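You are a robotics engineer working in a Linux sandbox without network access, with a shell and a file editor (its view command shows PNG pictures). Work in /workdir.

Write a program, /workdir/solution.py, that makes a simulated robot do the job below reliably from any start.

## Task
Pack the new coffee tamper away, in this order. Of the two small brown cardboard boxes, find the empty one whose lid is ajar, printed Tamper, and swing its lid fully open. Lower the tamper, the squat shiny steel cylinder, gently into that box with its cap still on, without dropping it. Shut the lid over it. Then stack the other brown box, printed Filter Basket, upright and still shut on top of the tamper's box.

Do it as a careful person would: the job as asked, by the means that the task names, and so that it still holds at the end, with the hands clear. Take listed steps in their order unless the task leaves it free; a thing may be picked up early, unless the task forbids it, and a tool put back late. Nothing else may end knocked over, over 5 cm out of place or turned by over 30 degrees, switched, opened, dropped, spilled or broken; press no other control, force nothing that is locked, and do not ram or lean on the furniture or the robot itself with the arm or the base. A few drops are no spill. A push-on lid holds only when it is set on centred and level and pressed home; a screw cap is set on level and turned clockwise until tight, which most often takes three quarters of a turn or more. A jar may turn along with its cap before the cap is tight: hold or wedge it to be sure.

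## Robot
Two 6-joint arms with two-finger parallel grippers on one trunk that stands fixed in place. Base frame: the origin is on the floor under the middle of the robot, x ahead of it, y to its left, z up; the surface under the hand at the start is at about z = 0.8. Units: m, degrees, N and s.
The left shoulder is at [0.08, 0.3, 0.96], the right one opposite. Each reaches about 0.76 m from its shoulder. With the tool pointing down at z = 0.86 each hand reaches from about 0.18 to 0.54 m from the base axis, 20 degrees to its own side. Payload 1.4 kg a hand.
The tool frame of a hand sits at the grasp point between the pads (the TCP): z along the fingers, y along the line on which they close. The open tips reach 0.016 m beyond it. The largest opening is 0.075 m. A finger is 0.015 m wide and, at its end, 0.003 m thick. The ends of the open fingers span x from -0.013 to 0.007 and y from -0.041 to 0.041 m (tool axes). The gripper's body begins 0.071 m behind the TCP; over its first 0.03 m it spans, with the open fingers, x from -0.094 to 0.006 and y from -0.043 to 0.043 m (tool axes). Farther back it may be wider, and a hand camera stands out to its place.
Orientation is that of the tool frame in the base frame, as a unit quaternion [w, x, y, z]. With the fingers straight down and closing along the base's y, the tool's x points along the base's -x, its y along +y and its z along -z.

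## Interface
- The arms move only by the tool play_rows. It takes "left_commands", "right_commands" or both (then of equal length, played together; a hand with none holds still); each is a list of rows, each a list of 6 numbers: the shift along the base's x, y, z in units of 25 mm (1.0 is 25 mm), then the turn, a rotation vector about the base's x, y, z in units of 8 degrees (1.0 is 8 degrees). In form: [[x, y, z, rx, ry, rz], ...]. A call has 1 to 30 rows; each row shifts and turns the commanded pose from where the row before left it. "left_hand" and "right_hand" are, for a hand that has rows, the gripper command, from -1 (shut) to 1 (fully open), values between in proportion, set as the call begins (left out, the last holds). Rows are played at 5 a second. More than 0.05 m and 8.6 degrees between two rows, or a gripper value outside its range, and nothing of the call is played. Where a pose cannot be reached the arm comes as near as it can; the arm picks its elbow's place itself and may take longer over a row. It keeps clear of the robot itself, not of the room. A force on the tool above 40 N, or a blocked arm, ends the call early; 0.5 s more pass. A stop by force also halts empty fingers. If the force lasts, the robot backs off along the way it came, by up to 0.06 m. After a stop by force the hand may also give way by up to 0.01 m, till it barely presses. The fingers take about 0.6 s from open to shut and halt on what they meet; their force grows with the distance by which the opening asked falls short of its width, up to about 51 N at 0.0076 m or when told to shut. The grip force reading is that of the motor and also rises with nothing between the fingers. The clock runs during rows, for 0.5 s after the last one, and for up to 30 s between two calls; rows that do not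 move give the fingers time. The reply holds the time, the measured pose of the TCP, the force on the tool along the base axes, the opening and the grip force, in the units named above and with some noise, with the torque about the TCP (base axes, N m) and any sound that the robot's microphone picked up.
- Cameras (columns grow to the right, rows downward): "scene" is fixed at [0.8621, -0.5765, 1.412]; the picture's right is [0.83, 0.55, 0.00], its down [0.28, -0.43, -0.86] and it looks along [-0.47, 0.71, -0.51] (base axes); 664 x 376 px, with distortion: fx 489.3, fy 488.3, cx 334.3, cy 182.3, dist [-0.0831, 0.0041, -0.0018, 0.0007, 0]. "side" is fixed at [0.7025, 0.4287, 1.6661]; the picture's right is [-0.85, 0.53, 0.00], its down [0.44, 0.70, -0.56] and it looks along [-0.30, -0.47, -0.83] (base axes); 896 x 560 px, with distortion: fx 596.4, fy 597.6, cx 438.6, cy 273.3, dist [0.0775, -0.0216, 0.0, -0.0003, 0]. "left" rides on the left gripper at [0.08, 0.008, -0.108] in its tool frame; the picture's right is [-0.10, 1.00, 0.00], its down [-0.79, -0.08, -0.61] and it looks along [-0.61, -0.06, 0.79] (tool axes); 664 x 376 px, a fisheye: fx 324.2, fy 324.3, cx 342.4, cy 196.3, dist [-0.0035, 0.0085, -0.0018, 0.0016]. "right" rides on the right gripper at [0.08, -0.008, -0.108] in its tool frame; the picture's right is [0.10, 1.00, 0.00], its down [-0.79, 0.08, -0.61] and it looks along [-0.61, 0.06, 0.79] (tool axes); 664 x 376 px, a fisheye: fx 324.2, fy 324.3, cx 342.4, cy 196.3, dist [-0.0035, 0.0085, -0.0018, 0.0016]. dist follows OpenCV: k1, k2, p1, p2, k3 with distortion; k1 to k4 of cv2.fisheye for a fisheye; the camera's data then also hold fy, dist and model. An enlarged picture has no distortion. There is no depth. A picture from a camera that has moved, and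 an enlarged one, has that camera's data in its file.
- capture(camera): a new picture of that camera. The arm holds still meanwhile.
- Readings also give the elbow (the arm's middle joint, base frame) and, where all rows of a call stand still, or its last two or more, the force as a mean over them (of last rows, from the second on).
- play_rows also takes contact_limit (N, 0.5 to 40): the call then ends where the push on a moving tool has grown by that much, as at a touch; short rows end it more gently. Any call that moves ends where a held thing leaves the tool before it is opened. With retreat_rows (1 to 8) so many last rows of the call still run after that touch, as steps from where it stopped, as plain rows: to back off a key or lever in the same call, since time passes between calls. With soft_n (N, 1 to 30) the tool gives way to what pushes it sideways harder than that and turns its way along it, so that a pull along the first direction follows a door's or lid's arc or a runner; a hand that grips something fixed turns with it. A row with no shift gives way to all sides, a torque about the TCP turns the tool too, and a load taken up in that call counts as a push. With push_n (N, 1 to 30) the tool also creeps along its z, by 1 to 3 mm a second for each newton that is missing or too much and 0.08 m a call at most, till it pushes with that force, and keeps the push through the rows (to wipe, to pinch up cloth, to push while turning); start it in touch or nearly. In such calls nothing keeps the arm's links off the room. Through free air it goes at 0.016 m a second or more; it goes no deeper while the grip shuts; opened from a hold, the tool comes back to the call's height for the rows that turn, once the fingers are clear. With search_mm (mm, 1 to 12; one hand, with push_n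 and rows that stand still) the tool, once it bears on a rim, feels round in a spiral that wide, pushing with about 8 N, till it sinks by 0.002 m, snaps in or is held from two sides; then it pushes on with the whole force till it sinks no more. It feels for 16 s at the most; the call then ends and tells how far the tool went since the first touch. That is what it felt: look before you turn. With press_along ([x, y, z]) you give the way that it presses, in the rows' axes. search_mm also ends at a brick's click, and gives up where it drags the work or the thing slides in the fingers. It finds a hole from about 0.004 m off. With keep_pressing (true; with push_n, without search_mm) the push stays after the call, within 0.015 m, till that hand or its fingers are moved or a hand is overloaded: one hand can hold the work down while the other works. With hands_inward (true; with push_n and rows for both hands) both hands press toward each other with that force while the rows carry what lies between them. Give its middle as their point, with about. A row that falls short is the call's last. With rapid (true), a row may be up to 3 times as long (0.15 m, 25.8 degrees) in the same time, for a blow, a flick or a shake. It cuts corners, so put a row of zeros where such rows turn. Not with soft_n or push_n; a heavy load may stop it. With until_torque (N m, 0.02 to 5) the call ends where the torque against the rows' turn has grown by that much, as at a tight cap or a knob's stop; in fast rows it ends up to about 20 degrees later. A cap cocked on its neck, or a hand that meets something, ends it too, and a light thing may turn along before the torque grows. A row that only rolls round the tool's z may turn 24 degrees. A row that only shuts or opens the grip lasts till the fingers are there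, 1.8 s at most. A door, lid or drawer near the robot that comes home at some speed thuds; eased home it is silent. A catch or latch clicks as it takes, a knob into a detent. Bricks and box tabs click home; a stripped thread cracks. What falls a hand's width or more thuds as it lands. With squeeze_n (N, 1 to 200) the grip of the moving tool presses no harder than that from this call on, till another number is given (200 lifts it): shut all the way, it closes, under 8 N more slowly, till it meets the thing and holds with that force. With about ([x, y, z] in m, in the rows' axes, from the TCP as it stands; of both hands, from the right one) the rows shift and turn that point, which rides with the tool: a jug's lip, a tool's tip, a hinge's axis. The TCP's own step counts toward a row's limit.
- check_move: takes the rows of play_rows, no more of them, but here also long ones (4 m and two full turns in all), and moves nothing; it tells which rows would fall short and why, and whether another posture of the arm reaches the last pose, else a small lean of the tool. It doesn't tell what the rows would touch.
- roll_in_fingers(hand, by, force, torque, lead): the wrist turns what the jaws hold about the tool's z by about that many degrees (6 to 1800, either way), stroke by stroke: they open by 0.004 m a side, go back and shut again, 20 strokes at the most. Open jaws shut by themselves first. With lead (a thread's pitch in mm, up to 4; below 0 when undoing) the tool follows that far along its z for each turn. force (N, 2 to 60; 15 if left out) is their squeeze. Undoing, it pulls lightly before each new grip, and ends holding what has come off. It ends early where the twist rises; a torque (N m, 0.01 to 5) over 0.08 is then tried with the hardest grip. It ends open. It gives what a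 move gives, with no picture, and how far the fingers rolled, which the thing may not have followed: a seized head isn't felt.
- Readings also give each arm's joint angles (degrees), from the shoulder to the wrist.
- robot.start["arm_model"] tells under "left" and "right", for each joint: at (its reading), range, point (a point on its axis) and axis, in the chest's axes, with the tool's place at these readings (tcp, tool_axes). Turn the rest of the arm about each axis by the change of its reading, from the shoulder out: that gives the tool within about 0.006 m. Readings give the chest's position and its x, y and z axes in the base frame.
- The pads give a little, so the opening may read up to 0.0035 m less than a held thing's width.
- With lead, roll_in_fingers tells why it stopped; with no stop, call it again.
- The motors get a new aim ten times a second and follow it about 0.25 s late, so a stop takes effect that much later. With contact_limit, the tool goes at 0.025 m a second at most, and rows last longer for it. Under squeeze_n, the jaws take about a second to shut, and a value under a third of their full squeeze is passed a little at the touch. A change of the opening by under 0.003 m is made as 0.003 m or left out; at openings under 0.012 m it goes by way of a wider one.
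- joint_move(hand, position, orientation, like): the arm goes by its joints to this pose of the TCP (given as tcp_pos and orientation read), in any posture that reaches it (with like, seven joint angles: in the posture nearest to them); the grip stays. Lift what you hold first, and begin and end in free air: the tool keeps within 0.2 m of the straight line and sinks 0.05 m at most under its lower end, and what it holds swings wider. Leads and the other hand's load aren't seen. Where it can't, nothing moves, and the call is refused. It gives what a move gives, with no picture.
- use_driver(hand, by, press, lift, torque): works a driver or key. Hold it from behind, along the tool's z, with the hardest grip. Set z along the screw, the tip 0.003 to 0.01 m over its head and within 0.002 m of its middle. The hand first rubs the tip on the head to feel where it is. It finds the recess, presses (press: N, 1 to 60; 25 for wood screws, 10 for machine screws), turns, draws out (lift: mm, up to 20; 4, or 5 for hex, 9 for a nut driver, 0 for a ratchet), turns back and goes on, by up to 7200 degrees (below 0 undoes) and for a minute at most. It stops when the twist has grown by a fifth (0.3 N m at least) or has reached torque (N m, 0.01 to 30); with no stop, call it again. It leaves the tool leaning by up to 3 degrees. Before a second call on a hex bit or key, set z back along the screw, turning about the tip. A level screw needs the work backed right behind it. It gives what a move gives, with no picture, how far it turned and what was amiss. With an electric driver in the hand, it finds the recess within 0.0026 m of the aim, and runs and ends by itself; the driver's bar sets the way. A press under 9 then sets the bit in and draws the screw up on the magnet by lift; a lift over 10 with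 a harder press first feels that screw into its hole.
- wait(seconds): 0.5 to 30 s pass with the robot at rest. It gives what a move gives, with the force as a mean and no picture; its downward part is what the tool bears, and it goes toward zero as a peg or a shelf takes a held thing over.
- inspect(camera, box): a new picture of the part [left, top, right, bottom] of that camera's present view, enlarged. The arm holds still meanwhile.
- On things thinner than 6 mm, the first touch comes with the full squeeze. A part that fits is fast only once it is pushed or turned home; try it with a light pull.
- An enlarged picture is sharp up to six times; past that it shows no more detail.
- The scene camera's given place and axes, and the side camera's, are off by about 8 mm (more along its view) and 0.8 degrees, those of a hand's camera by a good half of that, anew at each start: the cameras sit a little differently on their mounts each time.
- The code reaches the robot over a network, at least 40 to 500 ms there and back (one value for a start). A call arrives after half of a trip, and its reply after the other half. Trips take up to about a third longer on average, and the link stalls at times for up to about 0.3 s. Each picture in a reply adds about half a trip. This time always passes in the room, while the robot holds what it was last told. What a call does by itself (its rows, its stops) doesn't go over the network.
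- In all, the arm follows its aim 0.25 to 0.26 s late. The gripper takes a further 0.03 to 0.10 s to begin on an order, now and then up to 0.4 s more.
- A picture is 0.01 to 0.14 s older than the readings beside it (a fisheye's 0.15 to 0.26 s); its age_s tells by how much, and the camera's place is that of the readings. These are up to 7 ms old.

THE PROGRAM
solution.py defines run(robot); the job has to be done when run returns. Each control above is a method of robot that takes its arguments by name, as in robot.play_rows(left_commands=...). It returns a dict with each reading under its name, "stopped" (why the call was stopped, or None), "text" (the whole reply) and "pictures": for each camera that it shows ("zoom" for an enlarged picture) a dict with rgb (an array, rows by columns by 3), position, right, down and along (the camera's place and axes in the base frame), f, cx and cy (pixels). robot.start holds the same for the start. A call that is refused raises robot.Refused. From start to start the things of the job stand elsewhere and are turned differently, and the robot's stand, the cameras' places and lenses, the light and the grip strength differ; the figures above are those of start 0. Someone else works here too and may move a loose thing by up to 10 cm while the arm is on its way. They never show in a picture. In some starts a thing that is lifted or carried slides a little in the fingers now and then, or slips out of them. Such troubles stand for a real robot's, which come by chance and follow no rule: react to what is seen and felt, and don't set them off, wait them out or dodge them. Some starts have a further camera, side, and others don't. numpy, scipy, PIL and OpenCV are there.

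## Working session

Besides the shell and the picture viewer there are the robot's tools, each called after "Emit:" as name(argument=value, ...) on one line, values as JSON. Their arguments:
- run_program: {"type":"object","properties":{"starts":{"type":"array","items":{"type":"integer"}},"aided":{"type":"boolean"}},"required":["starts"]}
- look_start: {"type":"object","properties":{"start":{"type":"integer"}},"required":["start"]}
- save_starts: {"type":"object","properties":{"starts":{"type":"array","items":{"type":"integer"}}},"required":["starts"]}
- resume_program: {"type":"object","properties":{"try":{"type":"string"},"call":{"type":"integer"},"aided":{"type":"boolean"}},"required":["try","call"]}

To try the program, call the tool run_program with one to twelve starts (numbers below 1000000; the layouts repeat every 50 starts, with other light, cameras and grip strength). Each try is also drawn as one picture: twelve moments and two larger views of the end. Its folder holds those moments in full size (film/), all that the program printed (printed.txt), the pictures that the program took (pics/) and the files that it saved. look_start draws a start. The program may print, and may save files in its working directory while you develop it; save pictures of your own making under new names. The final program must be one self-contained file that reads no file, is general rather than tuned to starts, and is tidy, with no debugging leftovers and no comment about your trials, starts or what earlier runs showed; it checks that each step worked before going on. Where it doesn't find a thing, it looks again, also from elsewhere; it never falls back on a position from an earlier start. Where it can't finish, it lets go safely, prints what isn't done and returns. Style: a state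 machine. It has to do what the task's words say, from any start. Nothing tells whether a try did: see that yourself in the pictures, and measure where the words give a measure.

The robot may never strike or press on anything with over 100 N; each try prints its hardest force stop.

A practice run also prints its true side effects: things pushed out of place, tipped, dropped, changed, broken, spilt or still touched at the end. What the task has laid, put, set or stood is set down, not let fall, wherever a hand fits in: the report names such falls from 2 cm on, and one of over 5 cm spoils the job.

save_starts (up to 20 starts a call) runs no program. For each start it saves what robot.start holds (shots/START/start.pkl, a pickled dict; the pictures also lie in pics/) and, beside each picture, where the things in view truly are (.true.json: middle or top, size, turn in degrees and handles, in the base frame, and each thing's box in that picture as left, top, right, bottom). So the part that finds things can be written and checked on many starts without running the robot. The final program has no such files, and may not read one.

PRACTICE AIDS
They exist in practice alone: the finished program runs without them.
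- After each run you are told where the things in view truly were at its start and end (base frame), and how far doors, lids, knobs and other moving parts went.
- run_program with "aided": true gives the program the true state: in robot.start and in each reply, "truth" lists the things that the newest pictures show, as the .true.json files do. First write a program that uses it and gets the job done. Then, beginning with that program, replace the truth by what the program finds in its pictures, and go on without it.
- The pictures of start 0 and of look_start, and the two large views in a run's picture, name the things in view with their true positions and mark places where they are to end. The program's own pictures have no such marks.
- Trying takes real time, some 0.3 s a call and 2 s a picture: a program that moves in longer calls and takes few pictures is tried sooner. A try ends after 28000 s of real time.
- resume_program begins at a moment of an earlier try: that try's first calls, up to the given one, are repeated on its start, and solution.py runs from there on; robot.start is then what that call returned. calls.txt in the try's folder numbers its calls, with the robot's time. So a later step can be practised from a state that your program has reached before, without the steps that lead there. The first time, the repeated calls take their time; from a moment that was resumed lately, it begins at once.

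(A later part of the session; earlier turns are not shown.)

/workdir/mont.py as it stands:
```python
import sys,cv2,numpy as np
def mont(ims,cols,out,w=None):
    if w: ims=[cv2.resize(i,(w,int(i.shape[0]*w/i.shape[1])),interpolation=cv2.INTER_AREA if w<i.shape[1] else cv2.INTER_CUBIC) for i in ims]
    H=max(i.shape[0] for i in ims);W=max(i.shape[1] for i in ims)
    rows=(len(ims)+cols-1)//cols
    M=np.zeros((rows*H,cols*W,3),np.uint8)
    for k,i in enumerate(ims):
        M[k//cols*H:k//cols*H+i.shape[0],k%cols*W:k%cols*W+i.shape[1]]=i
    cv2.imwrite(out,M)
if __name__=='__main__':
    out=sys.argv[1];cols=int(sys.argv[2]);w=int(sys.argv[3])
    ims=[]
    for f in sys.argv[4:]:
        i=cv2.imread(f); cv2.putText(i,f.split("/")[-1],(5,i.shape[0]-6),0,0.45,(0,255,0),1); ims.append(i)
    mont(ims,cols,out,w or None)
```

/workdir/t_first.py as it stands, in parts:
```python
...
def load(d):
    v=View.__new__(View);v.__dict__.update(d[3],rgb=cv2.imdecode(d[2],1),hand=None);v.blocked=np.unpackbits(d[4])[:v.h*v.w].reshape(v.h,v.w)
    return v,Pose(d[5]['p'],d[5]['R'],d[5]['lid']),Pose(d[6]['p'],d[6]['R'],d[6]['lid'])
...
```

Emit:
run_program(starts=[830,833,809,817,838,846,802,848,821,813,825,844])

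```text
start 830: the program ran to its end; ended at 375 s after 196 calls; force stops 0; side effects: none; picture: runs/052_start830/film.png
truly, at the start (base frame, m): tamper box lid middle [0.435, 0.006, 0.894], turned to 44.3 degrees (shut 0.0, open 150.0); coffee tamper middle [0.701, 0.058, 0.845], turned -70.0 degrees; tamper box middle [0.44, 0.003, 0.834], turned -120.0 degrees; basket box middle [0.666, 0.346, 0.832], turned 63.0 degrees; tamping mat middle [0.61, -0.33, 0.803], turned -86.0 degrees; basket box lid middle [0.662, 0.348, 0.864], turned to -0.0 degrees (shut 0.0, open 150.0); espresso cup middle [0.575, 0.51, 0.828], turned 180.0 degrees; kitchen scale tare button middle [0.544, -0.615, 0.819], slid to -0.0 (shut 0.0, open 0.002); kitchen scale middle [0.63, -0.56, 0.809], turned -90.0 degrees; espresso cup middle [0.59, 0.6, 0.828], turned 110.0 degrees; milk pitcher middle [0.701, 0.485, 0.847], turned 60.0 degrees; bubble wrap middle [0.694, 0.081, 0.803], its own corners [[0.645, 0.178, 0.809], [0.647, -0.017, 0.809], [0.753, -0.02, 0.803], [0.745, 0.179, 0.803]], 100% lying open; tamper cap middle [0.701, 0.058, 0.818], turned -70.0 degrees; teaspoon middle [0.765, -0.36, 0.807], turned -10.0 degrees; sugar bowl middle [0.79, -0.445, 0.82], turned -90.0 degrees
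truly, at the end (base frame, m): tamper box lid middle [0.444, 0.002, 0.868], turned to -0.0 degrees (shut 0.0, open 150.0); tamper box middle [0.44, 0.004, 0.834], turned -120.0 degrees; basket box middle [0.44, 0.004, 0.901], turned 58.0 degrees; espresso cup middle [0.575, 0.51, 0.828], turned 180.0 degrees; kitchen scale tare button middle [0.544, -0.615, 0.819], slid to -0.0 (shut 0.0, open 0.002); tamping mat middle [0.61, -0.33, 0.803], turned -86.0 degrees; espresso cup middle [0.59, 0.6, 0.828], turned 110.0 degrees; basket box lid middle [0.436, 0.006, 0.934], turned to 0.0 degrees (shut 0.0, open 150.0)
truly, parts that move: tamper box lid turns from 0 (shut) to 150 (open) degrees: 44.3 at the start, -0 to 150 on the way, -0 at the end; basket box lid turns from 0 (shut) to 150 (open) degrees: -0 at the start, -0 to 0.3 on the way, 0 at the end; kitchen scale tare button slides from 0 (shut) to 2 (open) mm: -0 at the start, -0 to -0 on the way, -0 at the end; brew lever turns from 0 (shut) to 62 (open) degrees: -0 at the start, -0 to -0 on the way, -0 at the end; steam wand turns from 0 (shut) to 55 (open) degrees: -0 at the start, -0 to -0 on the way, -0 at the end
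The tamper is packed, its box is shut, and the basket box stands on it.

start 833: the program ran to its end; ended at 318 s after 194 calls; force stops 0; side effects: none; picture: runs/052_start833/film.png
truly, at the start (base frame, m): tamper box lid middle [0.479, -0.041, 0.894], turned to 44.3 degrees (shut 0.0, open 150.0); coffee tamper middle [0.701, 0.008, 0.845], turned -70.0 degrees; tamper box middle [0.484, -0.042, 0.834], turned -104.0 degrees; basket box middle [0.577, 0.195, 0.832], turned -84.0 degrees; basket box lid middle [0.581, 0.195, 0.864], turned to -0.0 degrees (shut 0.0, open 150.0); tamping mat middle [0.61, -0.38, 0.803], turned -86.0 degrees; espresso cup middle [0.575, 0.46, 0.828], turned 180.0 degrees; espresso cup middle [0.59, 0.55, 0.828], turned 110.0 degrees; milk pitcher middle [0.701, 0.435, 0.847], turned 60.0 degrees; kitchen scale middle [0.63, -0.61, 0.809], turned -90.0 degrees; kitchen scale tare button middle [0.544, -0.665, 0.819], slid to -0.0 (shut 0.0, open 0.002); bubble wrap middle [0.694, 0.031, 0.803], its own corners [[0.645, 0.128, 0.809], [0.647, -0.067, 0.809], [0.753, -0.07, 0.803], [0.745, 0.129, 0.803]], 100% lying open; teaspoon middle [0.765, -0.41, 0.807], turned -10.0 degrees; tamper cap middle [0.701, 0.008, 0.818], turned -70.0 degrees; sugar bowl middle [0.79, -0.495, 0.82], turned -90.0 degrees
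truly, at the end (base frame, m): tamper box lid middle [0.488, -0.044, 0.868], turned to -0.0 degrees (shut 0.0, open 150.0); tamper box middle [0.484, -0.043, 0.834], turned -101.0 degrees; basket box middle [0.483, -0.039, 0.901], turned -102.0 degrees; espresso cup middle [0.575, 0.46, 0.828], turned 180.0 degrees; espresso cup middle [0.59, 0.55, 0.828], turned 110.0 degrees; tamping mat middle [0.61, -0.38, 0.803], turned -86.0 degrees; kitchen scale tare button middle [0.544, -0.665, 0.819], slid to -0.0 (shut 0.0, open 0.002)
truly, parts that move: tamper box lid turns from 0 (shut) to 150 (open) degrees: 44.3 at the start, -0 to 150 on the way, -0 at the end; basket box lid turns from 0 (shut) to 150 (open) degrees: -0 at the start, -0 to -0 on the way, -0 at the end; kitchen scale tare button slides from 0 (shut) to 2 (open) mm: -0 at the start, -0 to -0 on the way, -0 at the end
The tamper is packed, its box is shut, and the basket box stands on it.

start 809: the program ran to its end; ended at 459 s after 210 calls; force stops 0; side effects: none; picture: runs/052_start809/film.png
truly, at the start (base frame, m): tamper box lid middle [0.508, -0.208, 0.894], turned to 44.3 degrees (shut 0.0, open 150.0); coffee tamper middle [0.701, 0.008, 0.845], turned -70.0 degrees; tamper box middle [0.507, -0.203, 0.834], turned 7.0 degrees; basket box middle [0.705, 0.203, 0.832], turned 16.0 degrees; tamping mat middle [0.61, -0.38, 0.803], turned -86.0 degrees; espresso cup middle [0.575, 0.46, 0.828], turned 180.0 degrees; espresso cup middle [0.59, 0.55, 0.828], turned 110.0 degrees; basket box lid middle [0.704, 0.207, 0.864], turned to -0.0 degrees (shut 0.0, open 150.0); milk pitcher middle [0.701, 0.435, 0.847], turned 60.0 degrees; kitchen scale middle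 [0.63, -0.61, 0.809], turned -90.0 degrees; kitchen scale tare button middle [0.544, -0.665, 0.819], slid to -0.0 (shut 0.0, open 0.002); bubble wrap middle [0.694, 0.031, 0.803], its own corners [[0.645, 0.128, 0.809], [0.647, -0.067, 0.809], [0.753, -0.07, 0.803], [0.745, 0.129, 0.803]], 100% lying open; teaspoon middle [0.765, -0.41, 0.807], turned -10.0 degrees; tamper cap middle [0.701, 0.008, 0.818], turned -70.0 degrees; sugar bowl middle [0.79, -0.495, 0.82], turned -90.0 degrees
truly, at the end (base frame, m): tamper box lid middle [0.508, -0.201, 0.868], turned to -0.0 degrees (shut 0.0, open 150.0); tamper box middle [0.508, -0.205, 0.834], turned 5.0 degrees; basket box middle [0.505, -0.206, 0.901], turned -86.0 degrees; basket box lid middle [0.509, -0.206, 0.934], turned to -0.0 degrees (shut 0.0, open 150.0); espresso cup middle [0.575, 0.46, 0.828], turned 180.0 degrees; espresso cup middle [0.59, 0.55, 0.828], turned 110.0 degrees; tamping mat middle [0.61, -0.38, 0.803], turned -86.0 degrees; kitchen scale tare button middle [0.544, -0.665, 0.819], slid to -0.0 (shut 0.0, open 0.002)
truly, parts that move: tamper box lid turns from 0 (shut) to 150 (open) degrees: 44.3 at the start, -0 to 150 on the way, -0 at the end; basket box lid turns from 0 (shut) to 150 (open) degrees: -0 at the start, -0 to 2.4 on the way, -0 at the end; kitchen scale tare button slides from 0 (shut) to 2 (open) mm: -0 at the start, -0 to -0 on the way, -0 at the end; steam wand turns from 0 (shut) to 55 (open) degrees: -0 at the start, -0 to -0 on the way, -0 at the end
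The tamper is packed, its box is shut, and the basket box stands on it.

start 817: the program ran to its end; ended at 348 s after 184 calls; force stops 0; side effects: none; picture: runs/052_start817/film.png
truly, at the start (base frame, m): tamper box lid middle [0.447, -0.219, 0.894], turned to 44.3 degrees (shut 0.0, open 150.0); coffee tamper middle [0.701, 0.008, 0.845], turned -70.0 degrees; tamper box middle [0.45, -0.215, 0.834], turned -37.0 degrees; basket box middle [0.758, 0.267, 0.832], turned 96.0 degrees; tamping mat middle [0.61, -0.38, 0.803], turned -86.0 degrees; espresso cup middle [0.575, 0.46, 0.828], turned 180.0 degrees; espresso cup middle [0.59, 0.55, 0.828], turned 110.0 degrees; milk pitcher middle [0.701, 0.435, 0.847], turned 60.0 degrees; basket box lid middle [0.754, 0.267, 0.864], turned to -0.0 degrees (shut 0.0, open 150.0); kitchen scale middle [0.63, -0.61, 0.809], turned -90.0 degrees; kitchen scale tare button middle [0.544, -0.665, 0.819], slid to -0.0 (shut 0.0, open 0.002); bubble wrap middle [0.694, 0.031, 0.803], its own corners [[0.645, 0.128, 0.809], [0.647, -0.067, 0.809], [0.753, -0.07, 0.803], [0.745, 0.129, 0.803]], 100% lying open; teaspoon middle [0.765, -0.41, 0.807], turned -10.0 degrees; tamper cap middle [0.701, 0.008, 0.818], turned -70.0 degrees; sugar bowl middle [0.79, -0.495, 0.82], turned -90.0 degrees
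truly, at the end (base frame, m): tamper box lid middle [0.453, -0.211, 0.868], turned to -0.0 degrees (shut 0.0, open 150.0); tamper box middle [0.451, -0.215, 0.834], turned -36.0 degrees; basket box middle [0.445, -0.211, 0.901], turned 51.0 degrees; basket box lid middle [0.442, -0.208, 0.934], turned to -0.0 degrees (shut 0.0, open 150.0); espresso cup middle [0.575, 0.46, 0.828], turned 180.0 degrees; espresso cup middle [0.59, 0.55, 0.828], turned 110.0 degrees; tamping mat middle [0.61, -0.38, 0.803], turned -86.0 degrees; kitchen scale tare button middle [0.544, -0.665, 0.819], slid to -0.0 (shut 0.0, open 0.002)
truly, parts that move: tamper box lid turns from 0 (shut) to 150 (open) degrees: 44.3 at the start, -0 to 150 on the way, -0 at the end; basket box lid turns from 0 (shut) to 150 (open) degrees: -0 at the start, -0 to -0 on the way, -0 at the end; kitchen scale tare button slides from 0 (shut) to 2 (open) mm: -0 at the start, -0 to -0 on the way, -0 at the end; brew lever turns from 0 (shut) to 62 (open) degrees: -0 at the start, -0 to -0 on the way, -0 at the end; steam wand turns from 0 (shut) to 55 (open) degrees: -0 at the start, -0 to -0 on the way, -0 at the end; steam knob turns from 0 (shut) to 120 (open) degrees: 0 at the start, 0 to 0 on the way, 0 at the end
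The tamper is packed, its box is shut, and the basket box stands on it.

start 838: the program ran to its end; ended at 390 s after 198 calls; force stops 0; side effects: none; picture: runs/052_start838/film.png
truly, at the start (base frame, m): tamper box lid middle [0.382, -0.195, 0.894], turned to 44.3 degrees (shut 0.0, open 150.0); coffee tamper middle [0.651, 0.008, 0.845], turned -70.0 degrees; tamper box middle [0.385, -0.2, 0.834], turned -150.0 degrees; basket box middle [0.561, 0.205, 0.832], turned -103.0 degrees; basket box lid middle [0.565, 0.204, 0.864], turned to -0.0 degrees (shut 0.0, open 150.0); tamping mat middle [0.56, -0.38, 0.803], turned -86.0 degrees; espresso cup middle [0.525, 0.46, 0.828], turned 180.0 degrees; espresso cup middle [0.54, 0.55, 0.828], turned 110.0 degrees; milk pitcher middle [0.651, 0.435, 0.847], turned 60.0 degrees; kitchen scale middle [0.58, -0.61, 0.809], turned -90.0 degrees; teaspoon middle [0.715, -0.41, 0.807], turned -10.0 degrees; bubble wrap middle [0.644, 0.031, 0.803], its own corners [[0.595, 0.128, 0.809], [0.597, -0.067, 0.809], [0.703, -0.07, 0.803], [0.695, 0.129, 0.803]], 100% lying open; kitchen scale tare button middle [0.494, -0.665, 0.819], slid to -0.0 (shut 0.0, open 0.002); tamper cap middle [0.651, 0.008, 0.818], turned -70.0 degrees; sugar bowl middle [0.74, -0.495, 0.82], turned -90.0 degrees; brew lever middle [0.597, 0.67, 1.048], turned to -0.0 degrees (shut 0.0, open 62.0)
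truly, at the end (base frame, m): tamper box lid middle [0.435, -0.165, 0.868], turned to -0.0 degrees (shut 0.0, open 150.0); tamper box middle [0.432, -0.161, 0.834], turned -148.0 degrees; basket box middle [0.431, -0.159, 0.901], turned -150.0 degrees; basket box lid middle [0.433, -0.163, 0.934], turned to -0.0 degrees (shut 0.0, open 150.0); espresso cup middle [0.525, 0.46, 0.828], turned 180.0 degrees; espresso cup middle [0.54, 0.55, 0.828], turned 110.0 degrees; tamping mat middle [0.56, -0.38, 0.803], turned -86.0 degrees; kitchen scale tare button middle [0.494, -0.665, 0.819], slid to -0.0 (shut 0.0, open 0.002); kitchen scale middle [0.58, -0.61, 0.809], turned -90.0 degrees; brew lever middle [0.597, 0.67, 1.048], turned to -0.0 degrees (shut 0.0, open 62.0)
truly, parts that move: tamper box lid turns from 0 (shut) to 150 (open) degrees: 44.3 at the start, -0 to 150 on the way, -0 at the end; basket box lid turns from 0 (shut) to 150 (open) degrees: -0 at the start, -0 to -0 on the way, -0 at the end; kitchen scale tare button slides from 0 (shut) to 2 (open) mm: -0 at the start, -0 to -0 on the way, -0 at the end; brew lever turns from 0 (shut) to 62 (open) degrees: -0 at the start, -0 to -0 on the way, -0 at the end
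OPEN_LID: the tamper box isn't where it was last seen
The tamper is packed, its box is shut, and the basket box stands on it.

start 846: the program ran to its end; ended at 329 s after 195 calls; force stops 0; side effects: none; picture: runs/052_start846/film.png
truly, at the start (base frame, m): tamper box lid middle [0.446, -0.187, 0.894], turned to 44.3 degrees (shut 0.0, open 150.0); coffee tamper middle [0.701, 0.008, 0.845], turned -70.0 degrees; tamper box middle [0.442, -0.184, 0.834], turned 54.0 degrees; basket box middle [0.774, 0.251, 0.832], turned -95.0 degrees; tamping mat middle [0.61, -0.38, 0.803], turned -86.0 degrees; espresso cup middle [0.575, 0.46, 0.828], turned 180.0 degrees; espresso cup middle [0.59, 0.55, 0.828], turned 110.0 degrees; milk pitcher middle [0.701, 0.435, 0.847], turned 60.0 degrees; basket box lid middle [0.778, 0.251, 0.864], turned to -0.0 degrees (shut 0.0, open 150.0); kitchen scale middle [0.63, -0.61, 0.809], turned -90.0 degrees; kitchen scale tare button middle [0.544, -0.665, 0.819], slid to -0.0 (shut 0.0, open 0.002); bubble wrap middle [0.694, 0.031, 0.803], its own corners [[0.645, 0.128, 0.809], [0.647, -0.067, 0.809], [0.753, -0.07, 0.803], [0.745, 0.129, 0.803]], 100% lying open; teaspoon middle [0.765, -0.41, 0.807], turned -10.0 degrees; tamper cap middle [0.701, 0.008, 0.818], turned -70.0 degrees; sugar bowl middle [0.79, -0.495, 0.82], turned -90.0 degrees
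truly, at the end (base frame, m): tamper box lid middle [0.442, -0.183, 0.868], turned to -0.0 degrees (shut 0.0, open 150.0); tamper box middle [0.445, -0.185, 0.834], turned 54.0 degrees; basket box middle [0.444, -0.184, 0.901], turned -126.0 degrees; basket box lid middle [0.448, -0.187, 0.934], turned to 0.3 degrees (shut 0.0, open 150.0); filter basket middle [0.444, -0.184, 0.885], turned 12.0 degrees; espresso cup middle [0.575, 0.46, 0.828], turned 180.0 degrees; espresso cup middle [0.59, 0.55, 0.828], turned 110.0 degrees; tamping mat middle [0.61, -0.38, 0.803], turned -86.0 degrees; kitchen scale tare button middle [0.544, -0.665, 0.819], slid to -0.0 (shut 0.0, open 0.002)
truly, parts that move: tamper box lid turns from 0 (shut) to 150 (open) degrees: 44.3 at the start, -0 to 150 on the way, -0 at the end; basket box lid turns from 0 (shut) to 150 (open) degrees: -0 at the start, -0 to 0.3 on the way, 0.3 at the end; kitchen scale tare button slides from 0 (shut) to 2 (open) mm: -0 at the start, -0 to -0 on the way, -0 at the end; steam wand turns from 0 (shut) to 55 (open) degrees: -0 at the start, -0 to -0 on the way, -0 at the end; steam knob turns from 0 (shut) to 120 (open) degrees: 0 at the start, 0 to 0 on the way, 0 at the end
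The tamper is packed, its box is shut, and the basket box stands on it.

start 802: the program ran to its end; ended at 335 s after 166 calls; force stops 0; side effects: none; picture: runs/052_start802/film.png
truly, at the start (base frame, m): tamper box lid middle [0.586, 0.02, 0.894], turned to 44.3 degrees (shut 0.0, open 150.0); coffee tamper middle [0.751, 0.058, 0.845], turned -70.0 degrees; tamper box middle [0.591, 0.022, 0.834], turned -73.0 degrees; basket box middle [0.623, 0.322, 0.832], turned -137.0 degrees; basket box lid middle [0.626, 0.319, 0.864], turned to -0.0 degrees (shut 0.0, open 150.0); tamping mat middle [0.66, -0.33, 0.803], turned -86.0 degrees; espresso cup middle [0.625, 0.51, 0.828], turned 180.0 degrees; kitchen scale tare button middle [0.594, -0.615, 0.819], slid to -0.0 (shut 0.0, open 0.002); espresso cup middle [0.64, 0.6, 0.828], turned 110.0 degrees; kitchen scale middle [0.68, -0.56, 0.809], turned -90.0 degrees; milk pitcher middle [0.751, 0.485, 0.847], turned 60.0 degrees; bubble wrap middle [0.744, 0.081, 0.803], its own corners [[0.695, 0.178, 0.809], [0.697, -0.017, 0.809], [0.803, -0.02, 0.803], [0.795, 0.179, 0.803]], 100% lying open; tamper cap middle [0.751, 0.058, 0.818], turned -70.0 degrees
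truly, at the end (base frame, m): tamper box lid middle [0.597, 0.021, 0.868], turned to -0.0 degrees (shut 0.0, open 150.0); tamper box middle [0.593, 0.02, 0.834], turned -75.0 degrees; basket box middle [0.596, 0.02, 0.901], turned -164.0 degrees; right table drawer middle [0.524, -0.4, 0.707], slid to 0.0 (shut 0.0, open 0.28); espresso cup middle [0.625, 0.51, 0.828], turned 180.0 degrees; kitchen scale tare button middle [0.594, -0.615, 0.819], slid to -0.0 (shut 0.0, open 0.002)
truly, parts that move: tamper box lid turns from 0 (shut) to 150 (open) degrees: 44.3 at the start, -0 to 150 on the way, -0 at the end; basket box lid turns from 0 (shut) to 150 (open) degrees: -0 at the start, -0 to 0.7 on the way, 0.7 at the end; kitchen scale tare button slides from 0 (shut) to 2 (open) mm: -0 at the start, -0 to -0 on the way, -0 at the end; brew lever turns from 0 (shut) to 62 (open) degrees: -0 at the start, -0 to -0 on the way, -0 at the end; steam wand turns from 0 (shut) to 55 (open) degrees: -0 at the start, -0 to -0 on the way, -0 at the end; right table drawer slides from 0 (shut) to 280 (open) mm: 0 at the start, 0 to 0 on the way, 0 at the end
The tamper is packed, its box is shut, and the basket box stands on it.

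start 848: the program ran to its end; ended at 348 s after 172 calls; force stops 0; side effects: none; picture: runs/052_start848/film.png
truly, at the start (base frame, m): tamper box lid middle [0.449, -0.097, 0.894], turned to 44.3 degrees (shut 0.0, open 150.0); coffee tamper middle [0.751, 0.058, 0.845], turned -70.0 degrees; tamper box middle [0.452, -0.093, 0.834], turned -35.0 degrees; basket box middle [0.637, 0.32, 0.832], turned -6.0 degrees; basket box lid middle [0.637, 0.324, 0.864], turned to -0.0 degrees (shut 0.0, open 150.0); tamping mat middle [0.66, -0.33, 0.803], turned -86.0 degrees; espresso cup middle [0.625, 0.51, 0.828], turned 180.0 degrees; kitchen scale tare button middle [0.594, -0.615, 0.819], slid to -0.0 (shut 0.0, open 0.002); espresso cup middle [0.64, 0.6, 0.828], turned 110.0 degrees; kitchen scale middle [0.68, -0.56, 0.809], turned -90.0 degrees; milk pitcher middle [0.751, 0.485, 0.847], turned 60.0 degrees; bubble wrap middle [0.744, 0.081, 0.803], its own corners [[0.695, 0.178, 0.809], [0.697, -0.017, 0.809], [0.803, -0.02, 0.803], [0.795, 0.179, 0.803]], 100% lying open; tamper cap middle [0.751, 0.058, 0.818], turned -70.0 degrees
truly, at the end (base frame, m): tamper box lid middle [0.456, -0.092, 0.868], turned to -0.0 degrees (shut 0.0, open 150.0); tamper box middle [0.453, -0.095, 0.834], turned -37.0 degrees; basket box middle [0.451, -0.095, 0.901], turned -39.0 degrees; basket box lid middle [0.454, -0.092, 0.934], turned to -0.0 degrees (shut 0.0, open 150.0); right table drawer middle [0.524, -0.4, 0.707], slid to 0.0 (shut 0.0, open 0.28); espresso cup middle [0.625, 0.51, 0.828], turned 180.0 degrees; kitchen scale tare button middle [0.594, -0.615, 0.819], slid to -0.0 (shut 0.0, open 0.002)
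truly, parts that move: tamper box lid turns from 0 (shut) to 150 (open) degrees: 44.3 at the start, -0 to 150 on the way, -0 at the end; basket box lid turns from 0 (shut) to 150 (open) degrees: -0 at the start, -0 to -0 on the way, -0 at the end; kitchen scale tare button slides from 0 (shut) to 2 (open) mm: -0 at the start, -0 to -0 on the way, -0 at the end; brew lever turns from 0 (shut) to 62 (open) degrees: -0 at the start, -0 to -0 on the way, -0 at the end; steam wand turns from 0 (shut) to 55 (open) degrees: -0 at the start, -0 to -0 on the way, -0 at the end; right table drawer slides from 0 (shut) to 280 (open) mm: 0 at the start, 0 to 0 on the way, 0 at the end
The tamper is packed, its box is shut, and the basket box stands on it.

start 821: the program ran to its end; ended at 405 s after 213 calls; force stops 0; side effects: none; picture: runs/052_start821/film.png
truly, at the start (base frame, m): tamper box lid middle [0.592, -0.213, 0.894], turned to 44.3 degrees (shut 0.0, open 150.0); coffee tamper middle [0.701, 0.008, 0.845], turned -70.0 degrees; tamper box middle [0.587, -0.212, 0.834], turned 78.0 degrees; basket box middle [0.521, 0.272, 0.832], turned 156.0 degrees; basket box lid middle [0.519, 0.268, 0.864], turned to -0.0 degrees (shut 0.0, open 150.0); tamping mat middle [0.61, -0.38, 0.803], turned -86.0 degrees; espresso cup middle [0.575, 0.46, 0.828], turned 180.0 degrees; espresso cup middle [0.59, 0.55, 0.828], turned 110.0 degrees; milk pitcher middle [0.701, 0.435, 0.847], turned 60.0 degrees; kitchen scale middle [0.63, -0.61, 0.809], turned -90.0 degrees; kitchen scale tare button middle [0.544, -0.665, 0.819], slid to -0.0 (shut 0.0, open 0.002); bubble wrap middle [0.694, 0.031, 0.803], its own corners [[0.645, 0.128, 0.809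], [0.647, -0.067, 0.809], [0.753, -0.07, 0.803], [0.745, 0.129, 0.803]], 100% lying open; teaspoon middle [0.765, -0.41, 0.807], turned -10.0 degrees; tamper cap middle [0.701, 0.008, 0.818], turned -70.0 degrees; sugar bowl middle [0.79, -0.495, 0.82], turned -90.0 degrees
truly, at the end (base frame, m): tamper box lid middle [0.583, -0.211, 0.868], turned to -0.0 degrees (shut 0.0, open 150.0); tamper box middle [0.587, -0.212, 0.834], turned 79.0 degrees; basket box middle [0.586, -0.215, 0.901], turned 79.0 degrees; espresso cup middle [0.575, 0.46, 0.828], turned 180.0 degrees; basket box lid middle [0.582, -0.214, 0.934], turned to -0.0 degrees (shut 0.0, open 150.0); espresso cup middle [0.59, 0.55, 0.828], turned 110.0 degrees; tamping mat middle [0.61, -0.38, 0.803], turned -86.0 degrees; kitchen scale tare button middle [0.544, -0.665, 0.819], slid to -0.0 (shut 0.0, open 0.002)
truly, parts that move: tamper box lid turns from 0 (shut) to 150 (open) degrees: 44.3 at the start, -0 to 150 on the way, -0 at the end; basket box lid turns from 0 (shut) to 150 (open) degrees: -0 at the start, -0 to 0.1 on the way, -0 at the end; kitchen scale tare button slides from 0 (shut) to 2 (open) mm: -0 at the start, -0 to -0 on the way, -0 at the end; brew lever turns from 0 (shut) to 62 (open) degrees: -0 at the start, -0 to -0 on the way, -0 at the end
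The tamper is packed, its box is shut, and the basket box stands on it.

start 813: the program ran to its end; ended at 363 s after 208 calls; force stops 0; side effects: none; picture: runs/052_start813/film.png
truly, at the start (base frame, m): tamper box lid middle [0.522, -0.189, 0.894], turned to 44.3 degrees (shut 0.0, open 150.0); coffee tamper middle [0.751, 0.058, 0.845], turned -70.0 degrees; tamper box middle [0.527, -0.188, 0.834], turned -83.0 degrees; basket box middle [0.79, 0.237, 0.832], turned 104.0 degrees; tamping mat middle [0.66, -0.33, 0.803], turned -86.0 degrees; espresso cup middle [0.625, 0.51, 0.828], turned 180.0 degrees; kitchen scale tare button middle [0.594, -0.615, 0.819], slid to -0.0 (shut 0.0, open 0.002); espresso cup middle [0.64, 0.6, 0.828], turned 110.0 degrees; kitchen scale middle [0.68, -0.56, 0.809], turned -90.0 degrees; basket box lid middle [0.786, 0.236, 0.864], turned to -0.0 degrees (shut 0.0, open 150.0); milk pitcher middle [0.751, 0.485, 0.847], turned 60.0 degrees; bubble wrap middle [0.744, 0.081, 0.803], its own corners [[0.695, 0.178, 0.809], [0.697, -0.017, 0.809], [0.803, -0.02, 0.803], [0.795, 0.179, 0.803]], 100% lying open; tamper cap middle [0.751, 0.058, 0.818], turned -70.0 degrees
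truly, at the end (base frame, m): tamper box lid middle [0.534, -0.187, 0.868], turned to -0.0 degrees (shut 0.0, open 150.0); tamper box middle [0.53, -0.188, 0.834], turned -83.0 degrees; basket box middle [0.527, -0.191, 0.901], turned 5.0 degrees; basket box lid middle [0.527, -0.187, 0.934], turned to -0.0 degrees (shut 0.0, open 150.0); right table drawer middle [0.524, -0.4, 0.707], slid to 0.0 (shut 0.0, open 0.28); espresso cup middle [0.625, 0.51, 0.828], turned 180.0 degrees; kitchen scale tare button middle [0.594, -0.615, 0.819], slid to -0.0 (shut 0.0, open 0.002)
truly, parts that move: tamper box lid turns from 0 (shut) to 150 (open) degrees: 44.3 at the start, -0 to 150 on the way, -0 at the end; kitchen scale tare button slides from 0 (shut) to 2 (open) mm: -0 at the start, -0 to -0 on the way, -0 at the end; basket box lid turns from 0 (shut) to 150 (open) degrees: -0 at the start, -0 to -0 on the way, -0 at the end; steam wand turns from 0 (shut) to 55 (open) degrees: -0 at the start, -0 to -0 on the way, -0 at the end; right table drawer slides from 0 (shut) to 280 (open) mm: 0 at the start, 0 to 0 on the way, 0 at the end
The tamper is packed, its box is shut, and the basket box stands on it.

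start 825: the program ran to its end; ended at 333 s after 185 calls; force stops 0; side effects: none; picture: runs/052_start825/film.png
truly, at the start (base frame, m): tamper box lid middle [0.375, -0.153, 0.894], turned to 44.3 degrees (shut 0.0, open 150.0); coffee tamper middle [0.701, 0.058, 0.845], turned -70.0 degrees; tamper box middle [0.374, -0.158, 0.834], turned 170.0 degrees; basket box middle [0.558, 0.294, 0.832], turned 144.0 degrees; basket box lid middle [0.555, 0.29, 0.864], turned to -0.0 degrees (shut 0.0, open 150.0); tamping mat middle [0.61, -0.33, 0.803], turned -86.0 degrees; espresso cup middle [0.575, 0.51, 0.828], turned 180.0 degrees; kitchen scale tare button middle [0.544, -0.615, 0.819], slid to -0.0 (shut 0.0, open 0.002); kitchen scale middle [0.63, -0.56, 0.809], turned -90.0 degrees; espresso cup middle [0.59, 0.6, 0.828], turned 110.0 degrees; milk pitcher middle [0.701, 0.485, 0.847], turned 60.0 degrees; bubble wrap middle [0.694, 0.081, 0.803], its own corners [[0.645, 0.178, 0.809], [0.647, -0.017, 0.809], [0.753, -0.02, 0.803], [0.745, 0.179, 0.803]], 100% lying open; tamper cap middle [0.701, 0.058, 0.818], turned -70.0 degrees; teaspoon middle [0.765, -0.36, 0.807], turned -10.0 degrees; sugar bowl middle [0.79, -0.445, 0.82], turned -90.0 degrees
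truly, at the end (base frame, m): tamper box lid middle [0.376, -0.159, 0.868], turned to -0.0 degrees (shut 0.0, open 150.0); tamper box middle [0.376, -0.154, 0.834], turned 170.0 degrees; basket box middle [0.373, -0.152, 0.901], turned 78.0 degrees; basket box lid middle [0.369, -0.151, 0.934], turned to -0.0 degrees (shut 0.0, open 150.0); espresso cup middle [0.575, 0.51, 0.828], turned 180.0 degrees; tamping mat middle [0.61, -0.33, 0.803], turned -86.0 degrees; espresso cup middle [0.59, 0.6, 0.828], turned 110.0 degrees
truly, parts that move: tamper box lid turns from 0 (shut) to 150 (open) degrees: 44.3 at the start, -0 to 150 on the way, -0 at the end; basket box lid turns from 0 (shut) to 150 (open) degrees: -0 at the start, -0 to -0 on the way, -0 at the end; kitchen scale tare button slides from 0 (shut) to 2 (open) mm: -0 at the start, -0 to -0 on the way, -0 at the end; brew lever turns from 0 (shut) to 62 (open) degrees: -0 at the start, -0 to -0 on the way, -0 at the end
The tamper is packed, its box is shut, and the basket box stands on it.

start 844: the program ran to its end; ended at 293 s after 168 calls; force stops 0; side effects: none; picture: runs/052_start844/film.png
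truly, at the start (base frame, m): tamper box lid middle [0.363, -0.154, 0.894], turned to 44.3 degrees (shut 0.0, open 150.0); coffee tamper middle [0.701, 0.008, 0.845], turned -70.0 degrees; tamper box middle [0.368, -0.151, 0.834], turned -61.0 degrees; basket box middle [0.719, 0.213, 0.832], turned 138.0 degrees; tamping mat middle [0.61, -0.38, 0.803], turned -86.0 degrees; espresso cup middle [0.575, 0.46, 0.828], turned 180.0 degrees; espresso cup middle [0.59, 0.55, 0.828], turned 110.0 degrees; basket box lid middle [0.716, 0.21, 0.864], turned to -0.0 degrees (shut 0.0, open 150.0); milk pitcher middle [0.701, 0.435, 0.847], turned 60.0 degrees; kitchen scale middle [0.63, -0.61, 0.809], turned -90.0 degrees; kitchen scale tare button middle [0.544, -0.665, 0.819], slid to -0.0 (shut 0.0, open 0.002); bubble wrap middle [0.694, 0.031, 0.803], its own corners [[0.645, 0.128, 0.809], [0.647, -0.067, 0.809], [0.753, -0.07, 0.803], [0.745, 0.129, 0.803]], 100% lying open; teaspoon middle [0.765, -0.41, 0.807], turned -10.0 degrees; tamper cap middle [0.701, 0.008, 0.818], turned -70.0 degrees; sugar bowl middle [0.79, -0.495, 0.82], turned -90.0 degrees
truly, at the end (base frame, m): tamper box lid middle [0.369, -0.15, 0.868], turned to -0.0 degrees (shut 0.0, open 150.0); tamper box middle [0.366, -0.153, 0.834], turned -61.0 degrees; basket box middle [0.367, -0.152, 0.901], turned 122.0 degrees; basket box lid middle [0.364, -0.154, 0.934], turned to -0.0 degrees (shut 0.0, open 150.0); espresso cup middle [0.575, 0.46, 0.828], turned 180.0 degrees; tamping mat middle [0.61, -0.38, 0.803], turned -86.0 degrees; kitchen scale tare button middle [0.544, -0.665, 0.819], slid to -0.0 (shut 0.0, open 0.002)
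truly, parts that move: tamper box lid turns from 0 (shut) to 150 (open) degrees: 44.3 at the start, -0 to 150 on the way, -0 at the end; basket box lid turns from 0 (shut) to 150 (open) degrees: -0 at the start, -0 to 0.1 on the way, -0 at the end; kitchen scale tare button slides from 0 (shut) to 2 (open) mm: -0 at the start, -0 to -0 on the way, -0 at the end
The tamper is packed, its box is shut, and the basket box stands on it.
```

```bash
cd /workdir && cat t_inbox.py | head -30; python3 t_inbox.py 052 4 480; ls runs/052_start830/ runs/052_start830/film
```

```text
import sys,glob,os,cv2
from mont import mont
run=sys.argv[1]; ims=[]
for d in sorted(glob.glob(f'runs/{run}_start*')):
    calls=[l.split()[3] for l in open(d+'/calls.txt') if len(l.split())>3]
    pics=[p for p in sorted(glob.glob(d+'/pics/*.png')) if not os.path.basename(p).startswith('000')]
    gaps=[];n=0
    for c in calls:
        if c in('capture','inspect'): gaps.append(n); n=0
        else: n+=1
    assert len(gaps)==len(pics),(d,len(gaps),len(pics))
    k=max(range(len(gaps)),key=lambda i:gaps[i]+i*1e-3 if i<len(gaps)-6 else 0)
    im=cv2.imread(pics[k]); cv2.putText(im,d[-3:]+' '+os.path.basename(pics[k]),(5,22),0,0.7,(0,255,0),2); ims.append(im)
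mont(ims,int(sys.argv[2]),f'v/inbox_{run}.png',int(sys.argv[3]))
runs/052_start830/:
calls.txt
film
film.png
pics
printed.txt
solution.py

runs/052_start830/film:
00_0s.png
01_22s.png
02_42s.png
03_70s.png
04_96s.png
05_116s.png
06_150s.png
07_182s.png
08_224s.png
09_279s.png
10_332s.png
11_375s.png
```

View /workdir/v/inbox_052.png

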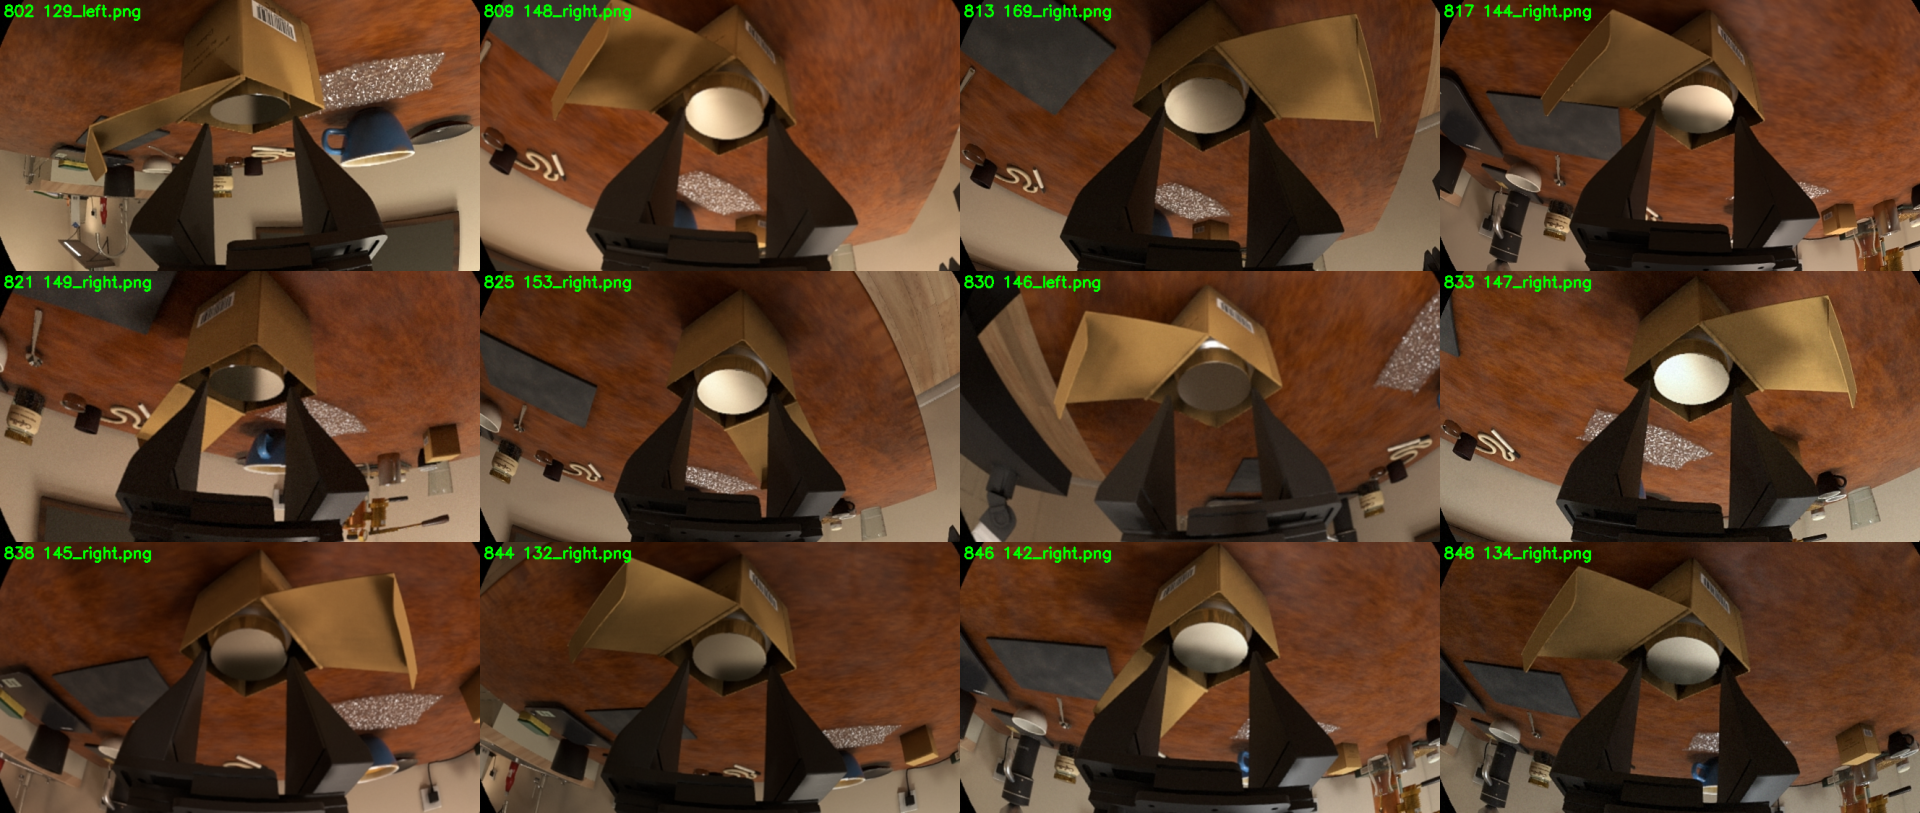

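```bash
cd /workdir && python3 mont.py v/m.png 4 480 $(for d in runs/052_start*; do ls $d/film/11_*; done) && cmp solution.py runs/052_start830/solution.py && echo same
```

```text
same
```

View /workdir/v/m.png

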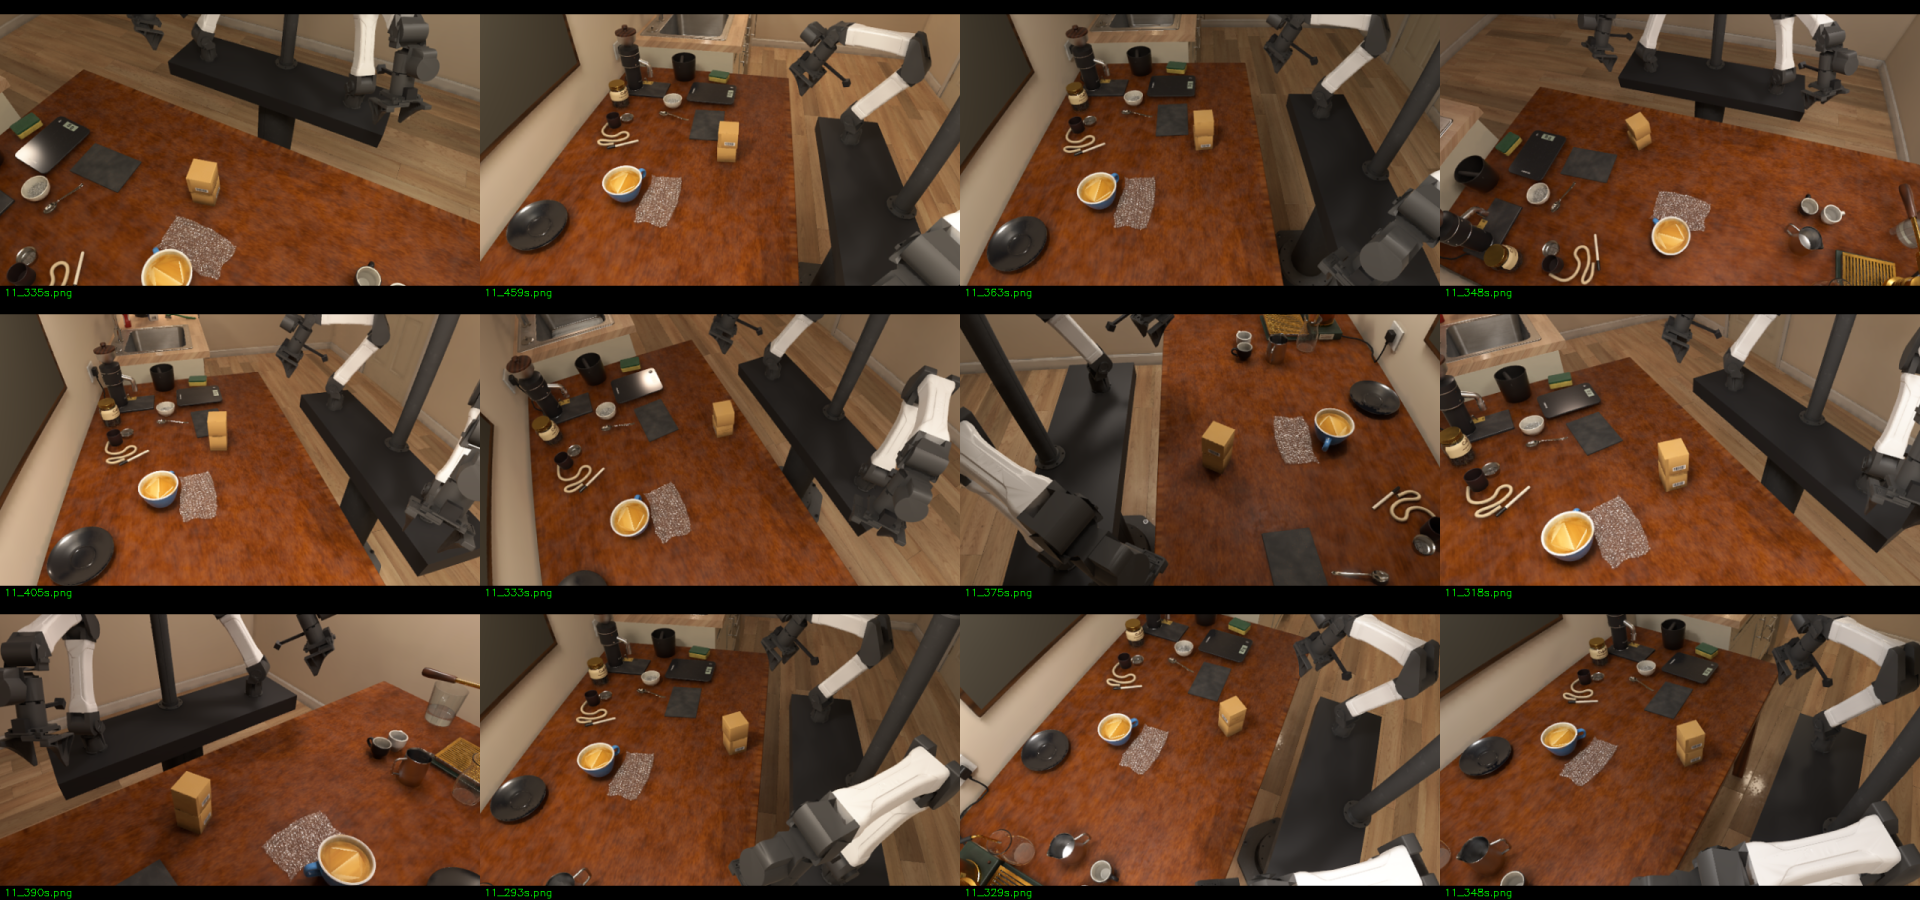

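```bash
cd /workdir && python3 - <<'E'
import glob,os,json
for run in('052','051'):
  for d in sorted(glob.glob(f'runs/{run}_start*')):
    calls=[l.split()[3] for l in open(d+'/calls.txt') if len(l.split())>3]
    pics=[p for p in sorted(glob.glob(d+'/pics/*.png')) if not os.path.basename(p).startswith('000')]
    gaps=[];n=0
    for c in calls:
        if c in('capture','inspect'): gaps.append(n); n=0
        else: n+=1
    k=max(range(len(gaps)),key=lambda i:gaps[i]+i*1e-3 if i<len(gaps)-6 else 0)
    P=[json.load(open(p[:-4]+'.json'))['position'] for p in pics]
    out=[];i=k-1
    while abs(P[i][0]-P[k-1][0])+abs(P[i][1]-P[k-1][1])<0.035: out.append((gaps[i],round(1000*(P[i][2]-P[k-1][2]))));i-=1
    print(d[5:],out[::-1],'then',gaps[k])
E
cat runs/052_start838/printed.txt | tail -5; head -8 solution.py; tail -4 solution.py; cmp solution.py v/final_e.py && echo final_e
```

```text
052_start802 [(2, 5), (2, 0)] then 17
052_start809 [(5, 8), (7, 5), (4, -1), (2, 1), (6, 0)] then 17
052_start813 [(7, 15), (4, 2), (1, 0), (6, 2), (14, 6), (1, 0)] then 17
052_start817 [(6, 6), (1, 1), (6, 0)] then 17
052_start821 [(2, 12), (1, 0), (10, 5), (3, 0), (2, 0)] then 16
052_start825 [(8, 9), (2, -3), (6, 0), (8, 9), (2, 0), (1, 0)] then 15
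052_start830 [(4, 5), (2, 4), (4, 0), (6, 0)] then 17
052_start833 [(8, 4), (7, 0)] then 17
052_start838 [(5, 1), (1, 0), (1, 0)] then 18
052_start844 [(3, 3), (2, 0)] then 17
052_start846 [(6, 9), (2, 0)] then 16
052_start848 [(2, 7), (1, 0)] then 17
051_start859 [(8, 3), (1, 1), (1, 0)] then 16
051_start860 [(4, 7), (5, 0)] then 16
051_start871 [(4, 10), (7, -1), (9, 0), (2, 0)] then 15
051_start880 [(6, 11), (4, 2), (2, 0), (6, 0)] then 17
051_start881 [(5, 0), (1, 1), (1, 0)] then 17
051_start883 [(7, 10), (1, 0)] then 17
051_start888 [(8, 5), (2, 0)] then 17
051_start896 [(2, 11), (2, -1), (1, -1), (10, 1), (1, -2), (2, 0)] then 16
OPEN_LID: the tamper box isn't where it was last seen
The tamper is packed, its box is shut, and the basket box stands on it.
"""Packs a coffee tamper into its box, shuts the box, and stacks the filter basket's box on top.

The things are found by fitting models of their edges to the pictures: first those of the fixed cameras, then, close
by, those of the camera on the hand that works on them, so that the arm's own errors drop out. A finger swings the lid
round its hinge. What can't be brought to the box in one grasp is first stood on a free place nearer by. Job is the
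state machine; a step that fails its check leads back to a new survey of the table.
"""
import copy


def run(robot):
    Job(robot).run()
final_e
```

View /workdir/runs/052_start838/film.png

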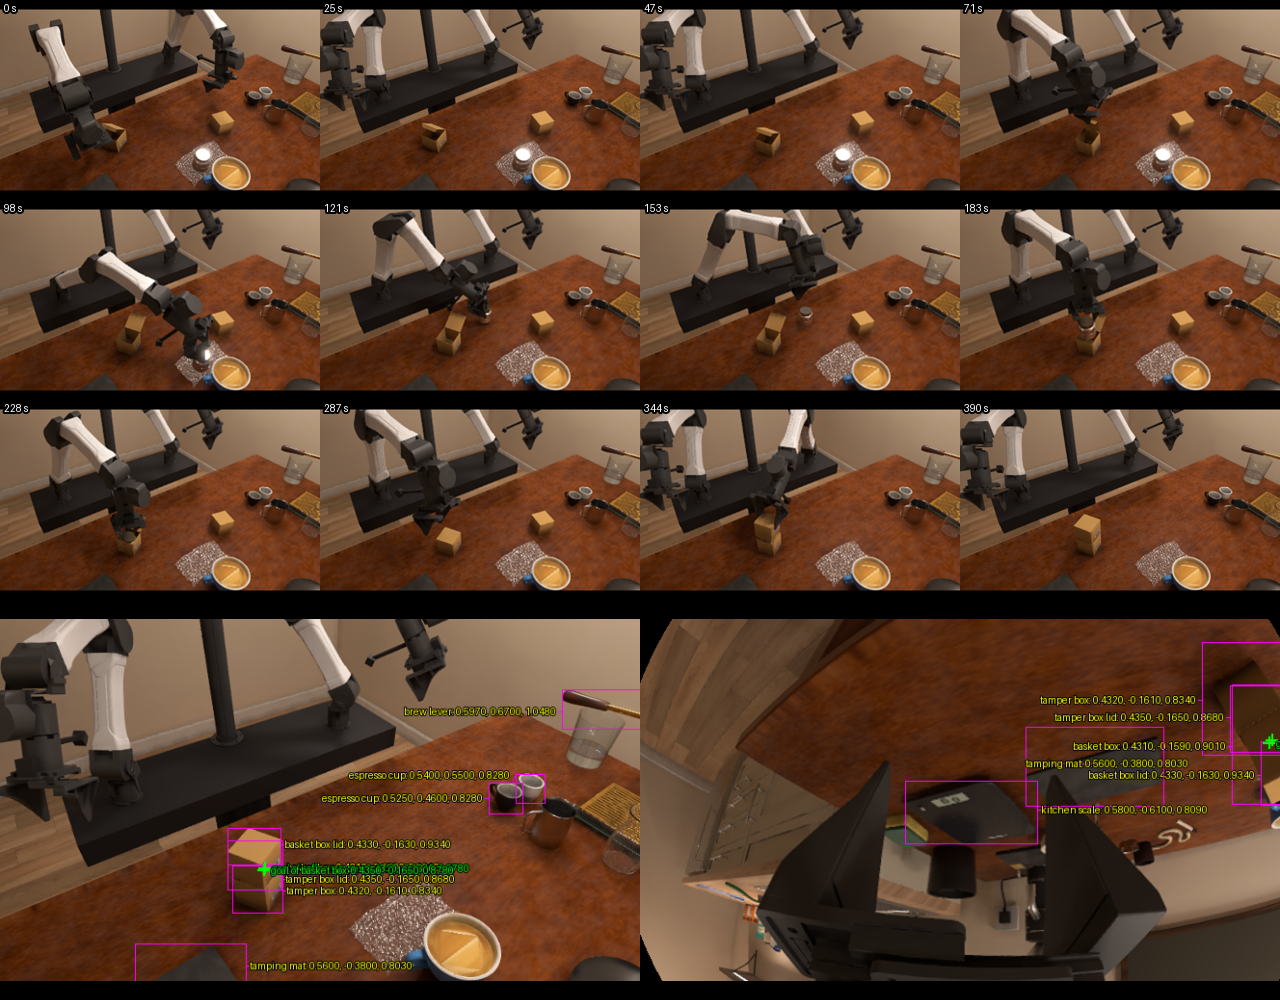

